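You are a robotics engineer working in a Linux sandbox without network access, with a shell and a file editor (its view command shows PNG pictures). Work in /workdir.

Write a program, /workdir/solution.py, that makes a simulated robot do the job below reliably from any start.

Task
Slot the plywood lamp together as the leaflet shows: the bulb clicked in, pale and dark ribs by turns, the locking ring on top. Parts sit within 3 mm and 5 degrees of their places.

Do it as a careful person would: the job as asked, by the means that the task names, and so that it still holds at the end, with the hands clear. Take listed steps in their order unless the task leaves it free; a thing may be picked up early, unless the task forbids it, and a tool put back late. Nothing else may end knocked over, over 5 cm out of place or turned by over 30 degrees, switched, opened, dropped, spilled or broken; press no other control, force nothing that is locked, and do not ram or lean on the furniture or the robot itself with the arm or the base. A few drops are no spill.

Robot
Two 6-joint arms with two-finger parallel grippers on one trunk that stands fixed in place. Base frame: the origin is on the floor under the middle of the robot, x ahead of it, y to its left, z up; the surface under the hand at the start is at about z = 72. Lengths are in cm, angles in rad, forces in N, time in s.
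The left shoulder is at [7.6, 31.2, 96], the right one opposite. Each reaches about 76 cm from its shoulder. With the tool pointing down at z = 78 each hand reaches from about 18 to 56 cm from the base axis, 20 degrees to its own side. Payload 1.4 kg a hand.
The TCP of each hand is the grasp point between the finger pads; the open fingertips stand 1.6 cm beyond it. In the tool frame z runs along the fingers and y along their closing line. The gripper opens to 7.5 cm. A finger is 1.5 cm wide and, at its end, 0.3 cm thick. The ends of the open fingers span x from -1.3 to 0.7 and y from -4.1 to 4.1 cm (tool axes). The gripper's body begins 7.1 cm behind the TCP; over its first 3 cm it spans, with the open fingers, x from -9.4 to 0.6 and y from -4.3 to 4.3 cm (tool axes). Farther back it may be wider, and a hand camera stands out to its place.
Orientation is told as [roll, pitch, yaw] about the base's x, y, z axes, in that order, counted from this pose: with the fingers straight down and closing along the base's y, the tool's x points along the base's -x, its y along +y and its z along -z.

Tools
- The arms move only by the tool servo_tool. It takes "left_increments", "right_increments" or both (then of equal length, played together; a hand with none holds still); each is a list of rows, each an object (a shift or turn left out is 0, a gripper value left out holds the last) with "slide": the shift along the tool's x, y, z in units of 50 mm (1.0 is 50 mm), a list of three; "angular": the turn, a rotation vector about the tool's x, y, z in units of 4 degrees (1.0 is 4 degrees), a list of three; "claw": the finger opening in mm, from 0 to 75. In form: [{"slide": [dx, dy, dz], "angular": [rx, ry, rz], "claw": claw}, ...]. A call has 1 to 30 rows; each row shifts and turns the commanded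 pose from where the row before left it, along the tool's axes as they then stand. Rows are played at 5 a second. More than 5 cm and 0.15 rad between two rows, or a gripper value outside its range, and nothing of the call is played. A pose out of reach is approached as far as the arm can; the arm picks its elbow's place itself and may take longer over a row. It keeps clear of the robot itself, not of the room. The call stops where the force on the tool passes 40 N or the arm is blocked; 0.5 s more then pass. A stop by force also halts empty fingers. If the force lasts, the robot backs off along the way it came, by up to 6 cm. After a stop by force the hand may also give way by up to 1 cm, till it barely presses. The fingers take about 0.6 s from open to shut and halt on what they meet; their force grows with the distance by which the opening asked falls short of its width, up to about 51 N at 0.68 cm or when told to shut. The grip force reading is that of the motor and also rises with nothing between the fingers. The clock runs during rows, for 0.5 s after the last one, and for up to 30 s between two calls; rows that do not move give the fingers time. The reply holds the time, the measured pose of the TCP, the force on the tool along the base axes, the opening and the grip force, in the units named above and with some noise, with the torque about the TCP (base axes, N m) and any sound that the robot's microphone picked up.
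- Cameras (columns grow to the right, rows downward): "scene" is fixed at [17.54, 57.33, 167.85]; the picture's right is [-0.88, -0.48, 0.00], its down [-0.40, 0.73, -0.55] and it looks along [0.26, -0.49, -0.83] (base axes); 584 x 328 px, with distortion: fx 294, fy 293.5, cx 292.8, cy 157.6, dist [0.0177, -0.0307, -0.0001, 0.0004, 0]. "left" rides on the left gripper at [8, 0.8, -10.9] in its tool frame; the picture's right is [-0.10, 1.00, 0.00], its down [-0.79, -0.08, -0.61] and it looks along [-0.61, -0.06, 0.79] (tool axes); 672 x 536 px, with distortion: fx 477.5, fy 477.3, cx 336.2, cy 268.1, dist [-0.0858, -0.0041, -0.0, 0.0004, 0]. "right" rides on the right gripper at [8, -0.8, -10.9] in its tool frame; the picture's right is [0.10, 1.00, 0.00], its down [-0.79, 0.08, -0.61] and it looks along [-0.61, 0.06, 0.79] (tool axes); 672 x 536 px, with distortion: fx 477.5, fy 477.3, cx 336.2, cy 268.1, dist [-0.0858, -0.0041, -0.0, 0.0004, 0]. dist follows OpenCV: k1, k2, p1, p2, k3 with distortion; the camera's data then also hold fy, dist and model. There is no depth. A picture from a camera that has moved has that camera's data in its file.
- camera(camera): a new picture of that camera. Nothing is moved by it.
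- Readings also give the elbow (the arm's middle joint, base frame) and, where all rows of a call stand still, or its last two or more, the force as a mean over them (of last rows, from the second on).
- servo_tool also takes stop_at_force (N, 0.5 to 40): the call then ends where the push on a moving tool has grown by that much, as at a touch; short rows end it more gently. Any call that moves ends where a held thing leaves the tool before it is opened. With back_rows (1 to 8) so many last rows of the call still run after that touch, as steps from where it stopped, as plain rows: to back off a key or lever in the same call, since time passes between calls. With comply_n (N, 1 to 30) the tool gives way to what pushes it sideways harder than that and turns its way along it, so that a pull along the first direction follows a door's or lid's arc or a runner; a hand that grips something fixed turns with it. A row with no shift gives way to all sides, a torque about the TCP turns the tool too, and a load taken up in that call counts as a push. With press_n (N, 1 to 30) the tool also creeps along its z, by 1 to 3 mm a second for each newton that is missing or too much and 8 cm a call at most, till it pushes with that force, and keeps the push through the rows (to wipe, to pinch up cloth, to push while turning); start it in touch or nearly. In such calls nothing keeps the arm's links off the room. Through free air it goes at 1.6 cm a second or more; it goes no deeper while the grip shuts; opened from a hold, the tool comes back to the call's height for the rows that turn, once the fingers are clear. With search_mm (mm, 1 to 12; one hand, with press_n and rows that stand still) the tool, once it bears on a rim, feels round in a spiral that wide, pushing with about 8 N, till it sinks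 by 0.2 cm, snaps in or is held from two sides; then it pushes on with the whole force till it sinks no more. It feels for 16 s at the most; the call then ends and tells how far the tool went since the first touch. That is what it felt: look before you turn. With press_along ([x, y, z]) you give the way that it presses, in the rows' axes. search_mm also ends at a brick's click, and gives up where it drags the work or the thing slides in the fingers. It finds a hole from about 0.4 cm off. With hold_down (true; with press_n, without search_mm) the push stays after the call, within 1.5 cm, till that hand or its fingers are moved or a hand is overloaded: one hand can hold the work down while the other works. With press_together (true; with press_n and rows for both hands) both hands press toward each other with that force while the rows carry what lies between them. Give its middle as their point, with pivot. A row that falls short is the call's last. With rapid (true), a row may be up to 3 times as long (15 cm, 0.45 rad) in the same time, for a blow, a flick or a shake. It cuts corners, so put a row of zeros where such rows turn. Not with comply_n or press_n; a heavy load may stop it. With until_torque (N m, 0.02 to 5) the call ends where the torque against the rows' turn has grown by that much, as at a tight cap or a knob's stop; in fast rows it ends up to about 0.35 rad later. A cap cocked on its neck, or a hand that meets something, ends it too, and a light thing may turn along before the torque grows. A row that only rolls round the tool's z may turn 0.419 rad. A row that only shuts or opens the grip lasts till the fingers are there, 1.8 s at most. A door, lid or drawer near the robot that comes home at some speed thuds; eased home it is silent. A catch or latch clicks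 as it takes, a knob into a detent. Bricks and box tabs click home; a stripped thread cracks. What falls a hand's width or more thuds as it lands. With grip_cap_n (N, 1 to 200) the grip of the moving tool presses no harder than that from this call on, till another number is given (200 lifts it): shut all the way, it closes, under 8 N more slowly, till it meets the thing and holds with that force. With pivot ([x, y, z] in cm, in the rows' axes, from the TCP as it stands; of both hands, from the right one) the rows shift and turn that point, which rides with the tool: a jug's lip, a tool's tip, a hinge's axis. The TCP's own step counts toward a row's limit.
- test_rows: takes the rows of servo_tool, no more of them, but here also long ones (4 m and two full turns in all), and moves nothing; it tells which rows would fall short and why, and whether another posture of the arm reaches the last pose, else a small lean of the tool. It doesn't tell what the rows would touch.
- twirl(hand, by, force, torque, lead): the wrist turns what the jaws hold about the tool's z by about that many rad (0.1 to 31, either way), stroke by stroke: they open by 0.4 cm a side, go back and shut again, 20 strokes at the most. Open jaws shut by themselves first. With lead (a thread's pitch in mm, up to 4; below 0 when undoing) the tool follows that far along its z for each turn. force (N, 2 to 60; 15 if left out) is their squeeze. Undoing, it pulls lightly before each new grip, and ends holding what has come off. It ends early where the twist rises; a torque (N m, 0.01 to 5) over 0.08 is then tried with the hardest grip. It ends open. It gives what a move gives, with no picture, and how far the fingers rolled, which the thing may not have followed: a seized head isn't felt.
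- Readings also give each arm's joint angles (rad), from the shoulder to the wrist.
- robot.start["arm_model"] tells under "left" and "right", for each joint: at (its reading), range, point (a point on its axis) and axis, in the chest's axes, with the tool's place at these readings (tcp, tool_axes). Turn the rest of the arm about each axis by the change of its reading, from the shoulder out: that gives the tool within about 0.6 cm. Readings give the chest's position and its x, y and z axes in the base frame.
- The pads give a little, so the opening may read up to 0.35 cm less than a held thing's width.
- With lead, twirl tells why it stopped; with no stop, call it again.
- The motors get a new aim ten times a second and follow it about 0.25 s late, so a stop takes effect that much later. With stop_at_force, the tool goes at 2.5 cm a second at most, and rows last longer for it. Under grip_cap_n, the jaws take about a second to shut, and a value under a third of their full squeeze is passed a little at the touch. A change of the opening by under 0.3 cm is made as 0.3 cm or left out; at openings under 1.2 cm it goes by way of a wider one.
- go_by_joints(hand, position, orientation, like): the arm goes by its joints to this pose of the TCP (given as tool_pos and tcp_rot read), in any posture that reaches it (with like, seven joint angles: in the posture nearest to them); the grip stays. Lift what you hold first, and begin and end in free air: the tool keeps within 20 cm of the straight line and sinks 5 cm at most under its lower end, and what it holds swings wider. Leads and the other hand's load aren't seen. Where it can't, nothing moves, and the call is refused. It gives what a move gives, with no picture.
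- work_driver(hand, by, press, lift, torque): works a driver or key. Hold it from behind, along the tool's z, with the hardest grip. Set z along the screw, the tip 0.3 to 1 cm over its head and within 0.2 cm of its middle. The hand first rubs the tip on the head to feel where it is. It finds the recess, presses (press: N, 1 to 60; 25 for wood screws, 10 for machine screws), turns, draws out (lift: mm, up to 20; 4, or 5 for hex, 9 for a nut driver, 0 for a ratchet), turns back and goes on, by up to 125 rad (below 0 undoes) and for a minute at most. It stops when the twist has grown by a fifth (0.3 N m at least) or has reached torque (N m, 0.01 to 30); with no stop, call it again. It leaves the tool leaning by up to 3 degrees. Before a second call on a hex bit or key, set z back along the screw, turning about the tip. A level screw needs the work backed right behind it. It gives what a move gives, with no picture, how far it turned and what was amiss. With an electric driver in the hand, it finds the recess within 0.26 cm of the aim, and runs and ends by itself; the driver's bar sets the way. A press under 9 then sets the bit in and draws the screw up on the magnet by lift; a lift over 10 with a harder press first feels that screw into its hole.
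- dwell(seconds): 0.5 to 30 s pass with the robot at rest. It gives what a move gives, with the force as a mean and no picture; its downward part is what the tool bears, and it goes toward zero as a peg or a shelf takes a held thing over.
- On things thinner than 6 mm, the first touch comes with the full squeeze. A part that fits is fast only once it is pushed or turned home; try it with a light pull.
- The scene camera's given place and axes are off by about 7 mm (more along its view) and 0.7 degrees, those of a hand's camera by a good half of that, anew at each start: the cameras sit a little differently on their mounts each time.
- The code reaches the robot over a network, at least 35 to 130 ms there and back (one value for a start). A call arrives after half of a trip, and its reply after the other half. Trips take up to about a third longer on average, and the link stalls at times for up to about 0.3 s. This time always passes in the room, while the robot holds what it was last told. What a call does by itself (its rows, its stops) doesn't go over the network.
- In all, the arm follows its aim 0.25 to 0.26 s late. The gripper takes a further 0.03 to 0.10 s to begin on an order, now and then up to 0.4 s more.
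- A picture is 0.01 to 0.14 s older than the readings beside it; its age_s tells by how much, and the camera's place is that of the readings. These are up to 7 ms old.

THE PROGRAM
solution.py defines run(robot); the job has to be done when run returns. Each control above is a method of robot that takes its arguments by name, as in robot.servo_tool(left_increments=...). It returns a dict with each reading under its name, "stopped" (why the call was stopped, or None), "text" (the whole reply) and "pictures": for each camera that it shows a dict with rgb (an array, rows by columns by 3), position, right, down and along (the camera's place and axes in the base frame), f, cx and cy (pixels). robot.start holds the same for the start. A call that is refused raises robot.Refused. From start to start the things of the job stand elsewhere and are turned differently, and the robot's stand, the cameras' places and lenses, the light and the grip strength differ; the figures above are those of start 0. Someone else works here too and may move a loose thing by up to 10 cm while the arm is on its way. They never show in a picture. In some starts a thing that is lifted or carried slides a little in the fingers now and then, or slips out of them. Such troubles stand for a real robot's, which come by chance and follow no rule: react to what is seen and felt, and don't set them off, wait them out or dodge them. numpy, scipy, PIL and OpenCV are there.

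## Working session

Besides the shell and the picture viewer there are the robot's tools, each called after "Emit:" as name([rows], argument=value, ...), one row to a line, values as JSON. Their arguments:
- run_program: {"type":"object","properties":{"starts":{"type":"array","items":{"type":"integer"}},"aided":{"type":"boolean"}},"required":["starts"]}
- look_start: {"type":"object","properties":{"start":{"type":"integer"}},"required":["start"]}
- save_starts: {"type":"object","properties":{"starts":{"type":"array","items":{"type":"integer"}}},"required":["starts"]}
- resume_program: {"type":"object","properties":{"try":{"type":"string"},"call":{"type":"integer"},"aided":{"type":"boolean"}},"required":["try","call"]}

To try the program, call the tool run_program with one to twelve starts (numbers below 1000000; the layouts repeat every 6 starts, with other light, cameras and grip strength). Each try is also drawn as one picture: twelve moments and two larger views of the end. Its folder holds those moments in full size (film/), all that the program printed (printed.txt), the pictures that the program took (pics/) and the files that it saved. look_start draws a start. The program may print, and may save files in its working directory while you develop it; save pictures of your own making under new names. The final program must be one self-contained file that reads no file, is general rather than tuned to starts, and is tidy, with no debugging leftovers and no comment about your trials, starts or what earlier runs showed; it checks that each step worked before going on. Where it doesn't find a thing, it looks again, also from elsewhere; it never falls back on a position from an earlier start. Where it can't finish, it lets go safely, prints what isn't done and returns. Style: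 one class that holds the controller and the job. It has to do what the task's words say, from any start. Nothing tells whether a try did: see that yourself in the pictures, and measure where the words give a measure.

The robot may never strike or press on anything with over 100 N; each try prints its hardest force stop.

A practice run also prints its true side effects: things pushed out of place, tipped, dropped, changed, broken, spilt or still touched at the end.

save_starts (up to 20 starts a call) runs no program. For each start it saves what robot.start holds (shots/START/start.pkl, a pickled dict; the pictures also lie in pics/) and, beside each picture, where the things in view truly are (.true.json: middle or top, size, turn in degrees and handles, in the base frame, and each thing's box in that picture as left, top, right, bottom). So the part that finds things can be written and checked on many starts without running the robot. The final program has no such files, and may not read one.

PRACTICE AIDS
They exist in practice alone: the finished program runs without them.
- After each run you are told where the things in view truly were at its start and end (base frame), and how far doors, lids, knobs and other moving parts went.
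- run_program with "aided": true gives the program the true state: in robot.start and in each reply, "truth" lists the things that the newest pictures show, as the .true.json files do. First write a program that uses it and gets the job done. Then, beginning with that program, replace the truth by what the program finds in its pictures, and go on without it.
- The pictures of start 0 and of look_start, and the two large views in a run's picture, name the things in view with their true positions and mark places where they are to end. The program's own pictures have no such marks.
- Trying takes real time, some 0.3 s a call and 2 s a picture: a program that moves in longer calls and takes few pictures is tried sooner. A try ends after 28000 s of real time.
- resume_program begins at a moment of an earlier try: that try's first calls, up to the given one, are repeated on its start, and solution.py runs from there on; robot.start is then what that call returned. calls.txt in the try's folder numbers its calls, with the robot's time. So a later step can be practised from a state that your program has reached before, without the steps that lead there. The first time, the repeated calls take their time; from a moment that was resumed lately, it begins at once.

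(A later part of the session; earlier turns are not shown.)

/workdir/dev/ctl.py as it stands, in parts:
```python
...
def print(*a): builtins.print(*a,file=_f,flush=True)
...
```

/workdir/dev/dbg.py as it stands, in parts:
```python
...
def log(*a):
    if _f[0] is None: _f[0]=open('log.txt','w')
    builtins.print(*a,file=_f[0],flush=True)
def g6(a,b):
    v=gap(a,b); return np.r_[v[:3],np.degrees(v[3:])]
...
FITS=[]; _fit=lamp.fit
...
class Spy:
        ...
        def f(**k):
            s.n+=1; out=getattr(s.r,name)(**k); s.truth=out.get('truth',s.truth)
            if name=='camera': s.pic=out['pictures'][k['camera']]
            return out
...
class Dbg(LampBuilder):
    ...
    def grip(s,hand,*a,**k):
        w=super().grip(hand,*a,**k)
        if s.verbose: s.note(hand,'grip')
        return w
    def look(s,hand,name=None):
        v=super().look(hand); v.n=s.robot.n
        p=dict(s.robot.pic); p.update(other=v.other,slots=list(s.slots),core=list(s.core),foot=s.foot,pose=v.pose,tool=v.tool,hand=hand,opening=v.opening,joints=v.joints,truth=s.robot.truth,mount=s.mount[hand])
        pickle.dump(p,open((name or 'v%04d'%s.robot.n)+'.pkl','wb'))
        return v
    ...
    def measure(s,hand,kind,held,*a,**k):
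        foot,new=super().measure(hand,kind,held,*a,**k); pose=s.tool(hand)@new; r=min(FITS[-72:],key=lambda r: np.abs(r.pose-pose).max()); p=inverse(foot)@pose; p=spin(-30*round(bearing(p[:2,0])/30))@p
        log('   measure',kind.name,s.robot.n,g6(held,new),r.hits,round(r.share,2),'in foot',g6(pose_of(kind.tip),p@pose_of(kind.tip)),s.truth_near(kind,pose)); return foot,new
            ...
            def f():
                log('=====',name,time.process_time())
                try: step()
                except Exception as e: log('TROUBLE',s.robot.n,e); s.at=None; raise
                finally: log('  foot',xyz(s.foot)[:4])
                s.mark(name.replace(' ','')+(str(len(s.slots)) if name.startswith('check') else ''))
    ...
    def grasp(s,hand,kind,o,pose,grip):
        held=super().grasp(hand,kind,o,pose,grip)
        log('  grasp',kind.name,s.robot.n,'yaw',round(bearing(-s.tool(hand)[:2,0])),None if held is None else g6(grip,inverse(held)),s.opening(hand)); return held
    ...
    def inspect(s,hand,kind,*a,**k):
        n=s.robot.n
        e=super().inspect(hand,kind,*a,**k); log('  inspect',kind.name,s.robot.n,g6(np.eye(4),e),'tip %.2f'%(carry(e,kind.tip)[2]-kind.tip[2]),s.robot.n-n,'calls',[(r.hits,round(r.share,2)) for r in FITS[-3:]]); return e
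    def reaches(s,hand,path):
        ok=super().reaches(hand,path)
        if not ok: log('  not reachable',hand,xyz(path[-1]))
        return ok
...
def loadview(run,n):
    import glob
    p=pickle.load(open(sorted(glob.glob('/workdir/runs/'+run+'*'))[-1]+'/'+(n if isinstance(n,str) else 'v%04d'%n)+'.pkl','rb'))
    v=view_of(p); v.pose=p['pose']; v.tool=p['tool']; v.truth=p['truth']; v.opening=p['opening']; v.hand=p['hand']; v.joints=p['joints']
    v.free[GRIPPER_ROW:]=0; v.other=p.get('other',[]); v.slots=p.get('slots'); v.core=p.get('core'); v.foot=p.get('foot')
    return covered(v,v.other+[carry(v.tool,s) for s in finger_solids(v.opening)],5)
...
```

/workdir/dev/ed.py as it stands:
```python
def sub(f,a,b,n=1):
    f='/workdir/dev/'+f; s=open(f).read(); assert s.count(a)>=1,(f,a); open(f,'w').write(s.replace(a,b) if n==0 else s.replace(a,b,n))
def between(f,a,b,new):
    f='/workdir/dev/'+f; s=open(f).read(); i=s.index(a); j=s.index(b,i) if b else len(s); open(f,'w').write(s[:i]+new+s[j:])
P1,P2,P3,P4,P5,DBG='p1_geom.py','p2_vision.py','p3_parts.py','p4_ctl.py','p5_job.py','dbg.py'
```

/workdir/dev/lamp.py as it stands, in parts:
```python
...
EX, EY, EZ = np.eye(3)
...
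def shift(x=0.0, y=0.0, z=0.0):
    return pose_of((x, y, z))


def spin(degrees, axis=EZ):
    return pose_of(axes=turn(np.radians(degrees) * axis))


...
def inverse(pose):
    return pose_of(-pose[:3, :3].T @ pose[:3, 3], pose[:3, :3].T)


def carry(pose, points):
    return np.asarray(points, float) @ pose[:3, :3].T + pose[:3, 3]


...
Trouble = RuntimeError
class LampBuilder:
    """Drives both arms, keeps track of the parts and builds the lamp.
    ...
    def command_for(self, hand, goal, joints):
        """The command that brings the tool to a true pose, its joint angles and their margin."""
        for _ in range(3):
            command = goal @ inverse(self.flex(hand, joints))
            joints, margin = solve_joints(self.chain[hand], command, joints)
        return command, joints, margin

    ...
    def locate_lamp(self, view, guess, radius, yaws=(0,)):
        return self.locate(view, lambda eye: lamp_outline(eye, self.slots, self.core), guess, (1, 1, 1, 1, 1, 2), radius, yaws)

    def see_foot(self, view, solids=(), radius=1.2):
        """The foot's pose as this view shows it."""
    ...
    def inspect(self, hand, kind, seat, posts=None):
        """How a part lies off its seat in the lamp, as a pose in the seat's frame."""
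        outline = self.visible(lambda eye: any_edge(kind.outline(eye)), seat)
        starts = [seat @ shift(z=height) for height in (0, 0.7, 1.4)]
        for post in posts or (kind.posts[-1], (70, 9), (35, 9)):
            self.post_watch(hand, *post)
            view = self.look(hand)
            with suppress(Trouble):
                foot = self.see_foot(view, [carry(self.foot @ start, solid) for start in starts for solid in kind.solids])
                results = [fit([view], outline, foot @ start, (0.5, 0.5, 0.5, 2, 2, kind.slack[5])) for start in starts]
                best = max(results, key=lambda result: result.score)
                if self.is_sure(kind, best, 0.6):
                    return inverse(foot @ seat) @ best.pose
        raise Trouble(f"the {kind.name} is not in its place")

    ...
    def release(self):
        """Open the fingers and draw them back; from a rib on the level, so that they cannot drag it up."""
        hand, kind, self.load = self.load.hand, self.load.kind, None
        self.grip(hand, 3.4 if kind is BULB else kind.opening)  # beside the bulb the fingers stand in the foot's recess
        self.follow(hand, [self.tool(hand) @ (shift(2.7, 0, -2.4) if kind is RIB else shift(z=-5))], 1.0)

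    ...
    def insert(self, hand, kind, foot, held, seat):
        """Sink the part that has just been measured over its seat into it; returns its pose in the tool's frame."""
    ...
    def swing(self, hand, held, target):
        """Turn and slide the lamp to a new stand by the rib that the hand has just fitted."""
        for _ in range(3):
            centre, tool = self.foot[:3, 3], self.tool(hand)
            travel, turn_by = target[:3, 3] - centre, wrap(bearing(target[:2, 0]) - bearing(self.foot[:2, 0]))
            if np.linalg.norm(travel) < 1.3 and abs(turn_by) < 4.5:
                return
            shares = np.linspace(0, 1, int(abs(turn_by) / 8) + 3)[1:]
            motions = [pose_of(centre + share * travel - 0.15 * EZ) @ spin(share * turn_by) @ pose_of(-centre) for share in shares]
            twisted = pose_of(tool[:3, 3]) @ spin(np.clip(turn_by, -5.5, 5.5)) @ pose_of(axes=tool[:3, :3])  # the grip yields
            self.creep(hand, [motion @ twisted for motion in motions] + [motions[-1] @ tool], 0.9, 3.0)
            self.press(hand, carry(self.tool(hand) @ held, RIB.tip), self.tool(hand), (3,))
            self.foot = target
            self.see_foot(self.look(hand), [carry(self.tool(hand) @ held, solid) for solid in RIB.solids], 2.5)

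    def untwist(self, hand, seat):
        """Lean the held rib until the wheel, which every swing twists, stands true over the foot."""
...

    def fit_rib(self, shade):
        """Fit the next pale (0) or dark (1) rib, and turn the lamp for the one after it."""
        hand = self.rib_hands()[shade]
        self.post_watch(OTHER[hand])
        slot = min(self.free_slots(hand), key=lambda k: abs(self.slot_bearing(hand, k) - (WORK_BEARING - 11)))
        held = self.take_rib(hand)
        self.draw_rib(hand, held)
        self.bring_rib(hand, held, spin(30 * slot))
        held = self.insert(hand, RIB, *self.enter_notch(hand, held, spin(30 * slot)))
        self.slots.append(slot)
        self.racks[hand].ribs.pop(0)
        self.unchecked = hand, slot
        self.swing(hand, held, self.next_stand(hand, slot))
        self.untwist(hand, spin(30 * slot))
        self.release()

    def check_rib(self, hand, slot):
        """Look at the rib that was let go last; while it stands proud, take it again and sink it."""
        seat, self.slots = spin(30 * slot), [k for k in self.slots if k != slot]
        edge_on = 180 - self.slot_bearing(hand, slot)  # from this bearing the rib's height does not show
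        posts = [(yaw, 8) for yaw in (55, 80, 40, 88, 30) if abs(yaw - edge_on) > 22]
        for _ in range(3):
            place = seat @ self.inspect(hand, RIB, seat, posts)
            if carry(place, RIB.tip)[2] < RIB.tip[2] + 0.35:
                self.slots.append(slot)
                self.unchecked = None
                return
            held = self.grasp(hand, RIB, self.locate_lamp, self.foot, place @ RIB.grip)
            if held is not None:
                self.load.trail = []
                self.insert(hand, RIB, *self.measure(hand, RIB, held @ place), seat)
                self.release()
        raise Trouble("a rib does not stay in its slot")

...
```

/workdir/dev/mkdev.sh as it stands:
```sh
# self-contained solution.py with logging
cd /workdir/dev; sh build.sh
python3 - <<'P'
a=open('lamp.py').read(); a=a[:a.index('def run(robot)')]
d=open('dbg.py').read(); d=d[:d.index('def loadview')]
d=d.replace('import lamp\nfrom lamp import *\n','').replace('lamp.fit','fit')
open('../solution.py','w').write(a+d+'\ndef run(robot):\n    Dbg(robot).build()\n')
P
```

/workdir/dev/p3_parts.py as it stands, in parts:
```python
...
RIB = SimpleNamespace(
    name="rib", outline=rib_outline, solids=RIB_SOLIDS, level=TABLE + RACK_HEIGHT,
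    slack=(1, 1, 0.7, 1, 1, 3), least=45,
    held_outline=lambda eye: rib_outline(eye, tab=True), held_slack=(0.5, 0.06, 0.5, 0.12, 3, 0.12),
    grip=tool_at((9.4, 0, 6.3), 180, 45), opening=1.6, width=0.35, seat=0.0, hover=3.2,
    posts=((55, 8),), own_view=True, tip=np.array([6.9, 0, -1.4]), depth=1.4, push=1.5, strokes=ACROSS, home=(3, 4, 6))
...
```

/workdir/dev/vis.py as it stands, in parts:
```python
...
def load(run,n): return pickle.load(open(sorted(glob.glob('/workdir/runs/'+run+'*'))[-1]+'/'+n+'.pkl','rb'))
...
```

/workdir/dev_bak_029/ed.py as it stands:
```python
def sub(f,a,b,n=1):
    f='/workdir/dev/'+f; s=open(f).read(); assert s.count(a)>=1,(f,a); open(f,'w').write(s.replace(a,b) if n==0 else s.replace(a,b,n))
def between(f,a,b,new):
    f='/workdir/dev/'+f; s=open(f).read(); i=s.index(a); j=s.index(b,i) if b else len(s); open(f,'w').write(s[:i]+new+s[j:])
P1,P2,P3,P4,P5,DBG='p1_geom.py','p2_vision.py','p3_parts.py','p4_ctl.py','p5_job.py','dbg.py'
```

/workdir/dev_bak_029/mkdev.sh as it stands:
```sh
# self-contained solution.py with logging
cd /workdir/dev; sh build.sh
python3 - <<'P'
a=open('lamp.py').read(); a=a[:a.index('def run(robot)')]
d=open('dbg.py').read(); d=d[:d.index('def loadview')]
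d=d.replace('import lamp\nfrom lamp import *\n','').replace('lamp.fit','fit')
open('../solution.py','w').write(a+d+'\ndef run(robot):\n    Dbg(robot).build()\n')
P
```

View /workdir/v/a.png

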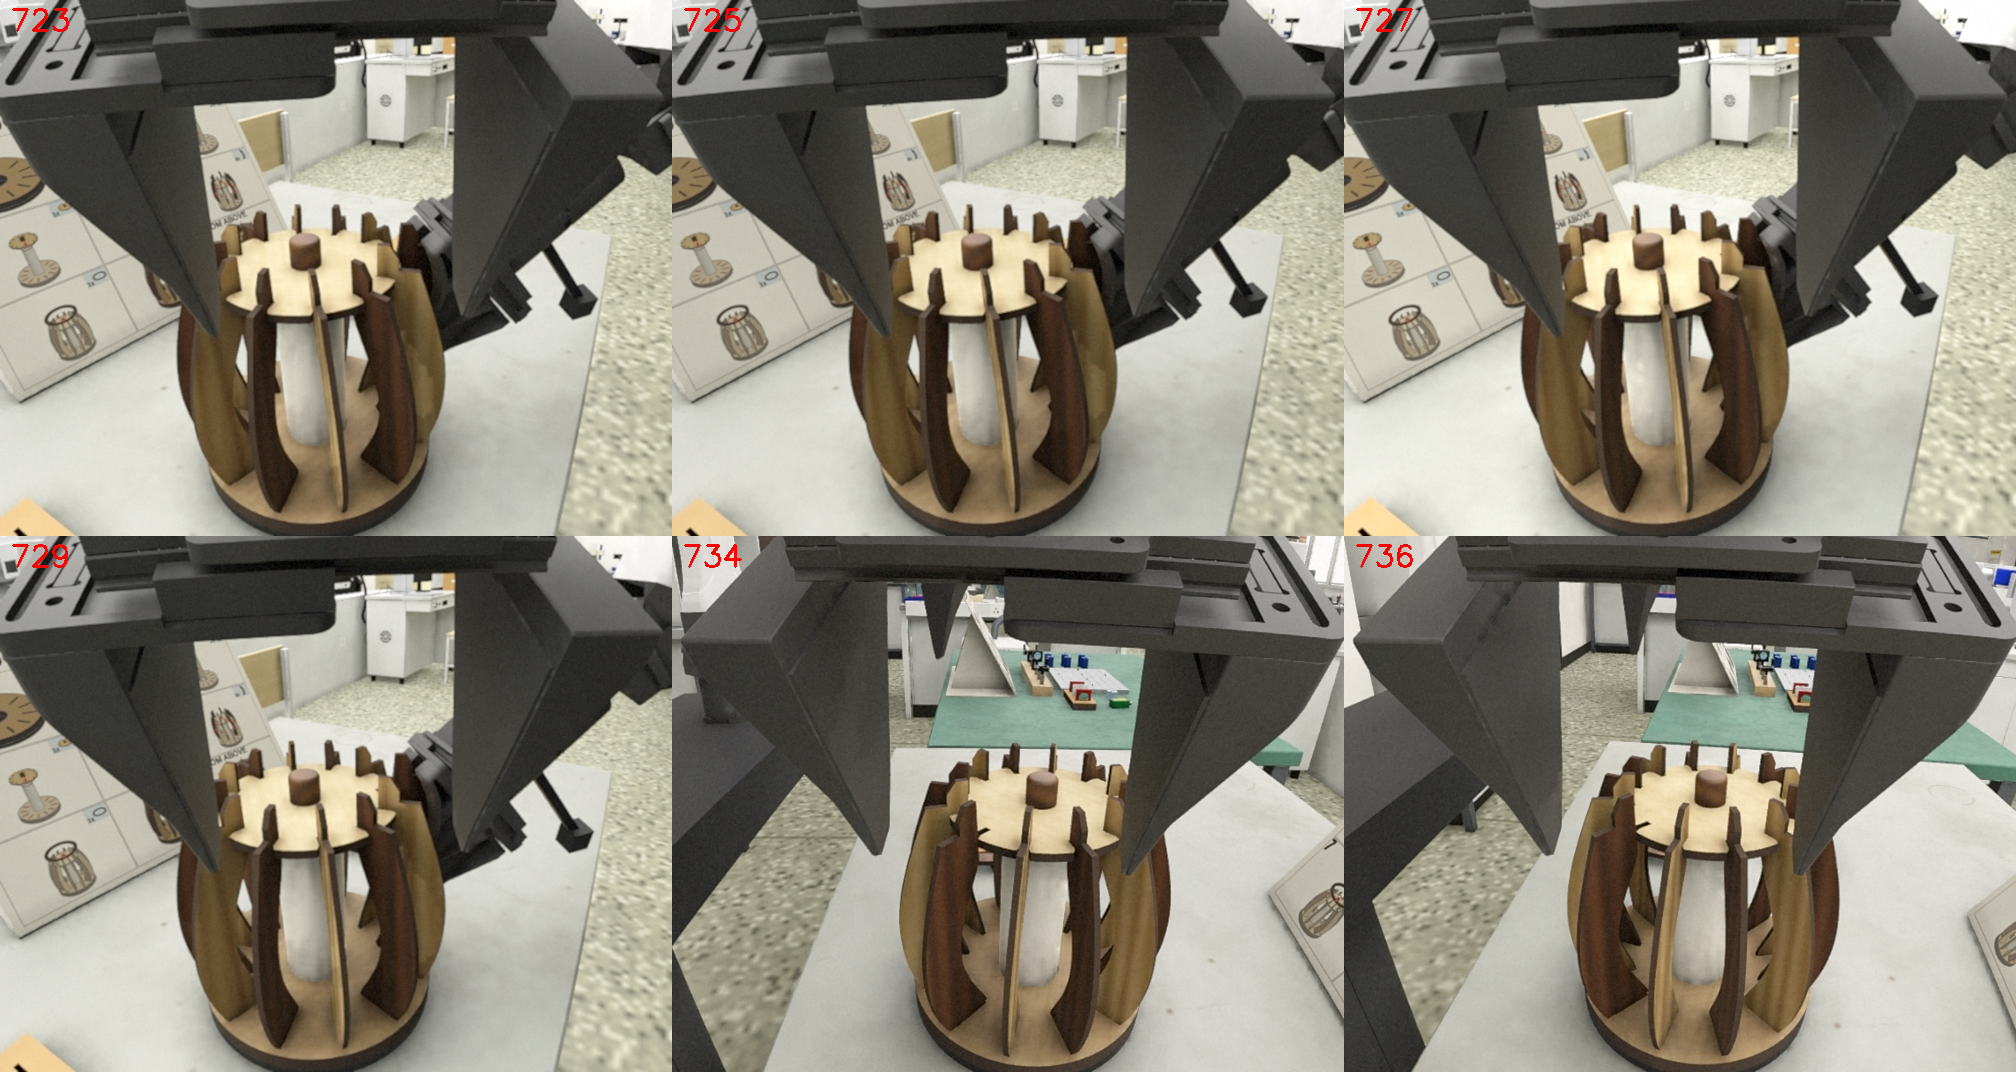

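```bash
cd /workdir/dev; python3 - <<'E'
from ed import *
sub(P5,'''        starts = [seat @ shift(z=height) for height in (0, 0.7, 1.4)]
''','''        leans = (0, 3, 6) if kind is RIB else (0,)
        starts = [seat @ shift(z=height) @ spin(lean, EY) for height in (0, 0.7, 1.4) for lean in leans]
''')
sub(P5,'''        self.untwist(hand, spin(30 * slot))
        self.release()
''','''        self.untwist(hand, spin(30 * slot))
        self.leave_rib(hand, held, spin(30 * slot))
''')
sub(P5,'''    def fit_rib(self, shade):''','''    def leave_rib(self, hand, held, seat):
        """Open the fingers and centre them on the fitted rib, so that they go without dragging it."""
        self.grip(hand, RIB.opening)
        foot = self.see_foot(self.look(hand), [carry(self.foot @ seat, solid) for solid in RIB.solids])
        self.approach(hand, [foot @ seat @ inverse(held)] * 2)
        self.release()

    def fit_rib(self, shade):''')
between(P5,'''            place = seat @ self.inspect(hand, RIB, seat, posts)''','''        raise Trouble("a rib does not stay''','''            off = self.inspect(hand, RIB, seat, posts)
            if carry(off, RIB.tip)[2] < RIB.tip[2] + 0.35 and carry(off, [6, 0, 17])[0] < 6.45:
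                self.slots.append(slot)
                self.unchecked = None
                return
            held = self.grasp(hand, RIB, self.locate_lamp, self.foot, seat @ off @ RIB.grip)
            if held is not None:
                self.load.trail = []
                self.leave_rib(hand, self.insert(hand, RIB, *self.measure(hand, RIB, held @ seat @ off), seat), seat)
''')
sub(P5,'while it stands proud, take it again and sink it.','while it stands proud or leans out, take it again and sink it.')
sub(P5,'''        for _ in range(3):
            centre, tool = self.foot''','''        slack = 1.0 if len(self.slots) < 12 else 2.2
        for _ in range(3):
            centre, tool = self.foot''')
sub(P5,'if np.linalg.norm(travel) < 1.3 and abs(turn_by) < 4.5:','if np.linalg.norm(travel) < 1.3 * slack and abs(turn_by) < 4.5 * slack:')
sub(DBG,"[(r.hits,round(r.share,2)) for r in FITS[-3:]]); return e","[(r.hits,round(r.share,2)) for r in sorted(FITS[-9:] if kind is RIB else FITS[-3:],key=lambda r:-r.score)[:2]],'top %.2f'%(carry(e,[6,0,17])[0]-6) if kind is RIB else ''); return e")
sub(DBG,'''    def reaches(s,hand,path):''','''    def leave_rib(s,hand,held,seat):
        s.leaving=(held,seat); super().leave_rib(hand,held,seat)
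    leaving=None
    def gaps(s,hand,foot,what):
        held,seat=s.leaving; rel=inverse(s.tool(hand))@foot@seat
        log('   gap',what,s.robot.n,carry(rel,[[8.3,0,5.2],[10.2,0,5.2],[8,0,15.8]])[:,1],g6(s.tool(hand),foot@seat@inverse(held)))
    def approach(s,hand,stages,*a):
        if s.leaving: s.gaps(hand,stages[0]@s.leaving[0]@inverse(s.leaving[1]),'open')
        super().approach(hand,stages,*a)
        if s.leaving and s.second_look: s.gaps(hand,s.locate_lamp(s.look(hand),s.foot,0).pose,'centred')
        s.leaving=None
    second_look=True
    def reaches(s,hand,path):''')
E
sh mkdev.sh; cat > inspstat.py <<'E'
from dbg import *
import glob,re
from multiprocessing import Pool
def redo(run,n,k,seat):
    v=loadview(run,int(n)); c=LampBuilder.__new__(LampBuilder); c.slots=v.slots; c.fitted=[0]*len(v.core); c.foot=v.foot
    c.post_watch=lambda *a:None; c.look=lambda h:v
    sh=[]; f=c.locate_lamp
    def g(*a): r=f(*a); sh.append(r); return r
    c.locate_lamp=g
    try: e=c.inspect('left',k,seat,[()])
    except Trouble: return [int(run[-2:]),len(v.slots)+1,int(n),9,9,sh[0].hits,sh[0].share,0]
    return [int(run[-2:]),len(v.slots)+1,int(n),carry(e,k.tip)[2]-k.tip[2],carry(e,[6,0,17])[0]-6,sh[0].hits,sh[0].share,max(r.share for r in FITS[-9:])]
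def one(d):
    run=d.split('/')[-1]; L=open(d+'/log.txt').read(); slots=pickle.load(open(d+'/rib12.state','rb'))['slots']
    ns=re.findall(r'inspect rib (\d+)',L)+(['734','736'] if run=='033_start53' else [])
    return [redo(run,n,RIB,spin(30*slots[len(loadview(run,int(n)).slots)])) for n in ns]
if __name__=='__main__':
    with Pool(2) as p: a=np.array(sum(p.map(one,sorted(glob.glob('/workdir/runs/033_start*'))),[]))
    print(np.percentile(a[:,3:],[0,2,10,50,90,98,100],axis=0)); print(a[(abs(a[:,3])>.25)|(abs(a[:,4])>.3)|(a[:,7]<.8)|(a[:,6]<.6)])
E
OMP_NUM_THREADS=1 OPENBLAS_NUM_THREADS=1 python3 inspstat.py
```

```text
[[ -0.28  -0.35  94.     0.69   0.89]
 [ -0.22  -0.26  94.9    0.74   0.89]
 [ -0.13  -0.2  100.     0.79   0.92]
 [ -0.     0.03 130.5    0.88   0.96]
 [  0.11   0.18 142.     1.     0.98]
 [  0.23   0.42 147.     1.     0.99]
 [  0.24   1.45 147.     1.     0.99]]
[[ 45.    12.   724.     0.12   0.33  96.     0.74   0.96]
 [ 47.    12.   729.     0.14   1.29  95.     0.79   0.92]
 [ 48.    10.   707.    -0.28  -0.05 119.     0.79   0.89]
 [ 53.    12.   734.     0.24   1.45 100.     0.83   0.94]
 [ 53.    12.   736.     0.23   1.4  120.     0.86   0.92]
 [ 54.     3.   369.    -0.18  -0.35 141.     0.96   0.95]]
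```

```bash
cd /workdir && ls dev && wc -l dev/p*.py solution.py && cat dev/mkdev.sh dev/build.sh dev/short.sh
```

```text
__pycache__
build.sh
ctl.py
dbg.py
ed.py
footstat.py
full_dev.py
inspstat.py
kin.py
lamp.py
meas.py
mkdev.sh
mont.py
mtest.py
p1_geom.py
p2_vision.py
p3_parts.py
p4_ctl.py
p5_job.py
racktest.py
racktest2.py
rep.py
short.sh
spoil.txt
vis.py
   161 dev/p1_geom.py
   197 dev/p2_vision.py
   289 dev/p3_parts.py
   243 dev/p4_ctl.py
   605 dev/p5_job.py
  1627 solution.py
  3122 total
# self-contained solution.py with logging
cd /workdir/dev; sh build.sh
python3 - <<'P'
a=open('lamp.py').read(); a=a[:a.index('def run(robot)')]
d=open('dbg.py').read(); d=d[:d.index('def loadview')]
d=d.replace('import lamp\nfrom lamp import *\n','').replace('lamp.fit','fit')
open('../solution.py','w').write(a+d+'\ndef run(robot):\n    Dbg(robot).build()\n')
P
cd /workdir/dev; cat p[0-9]*.py > lamp.py
python3 /workdir/dev/rep.py $1 | grep -vE "^  rib [0-9]+ +(4[0-9]|5[0-9]) g o s T m 3 sl [01].[0-9] .*[0-9] +$|^   +None|findin  35|^  (bulb|tube|wheel|ring).* (3[0-9]|4[0-5]) g o s T? m [23] sl .*tip -?0.[01].*(0.[89].|1.00)$|checki +[34] g  s  m 0 +tip -?0.[01]. .c (0.[89].|1.00)$" | cut -c1-200
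```

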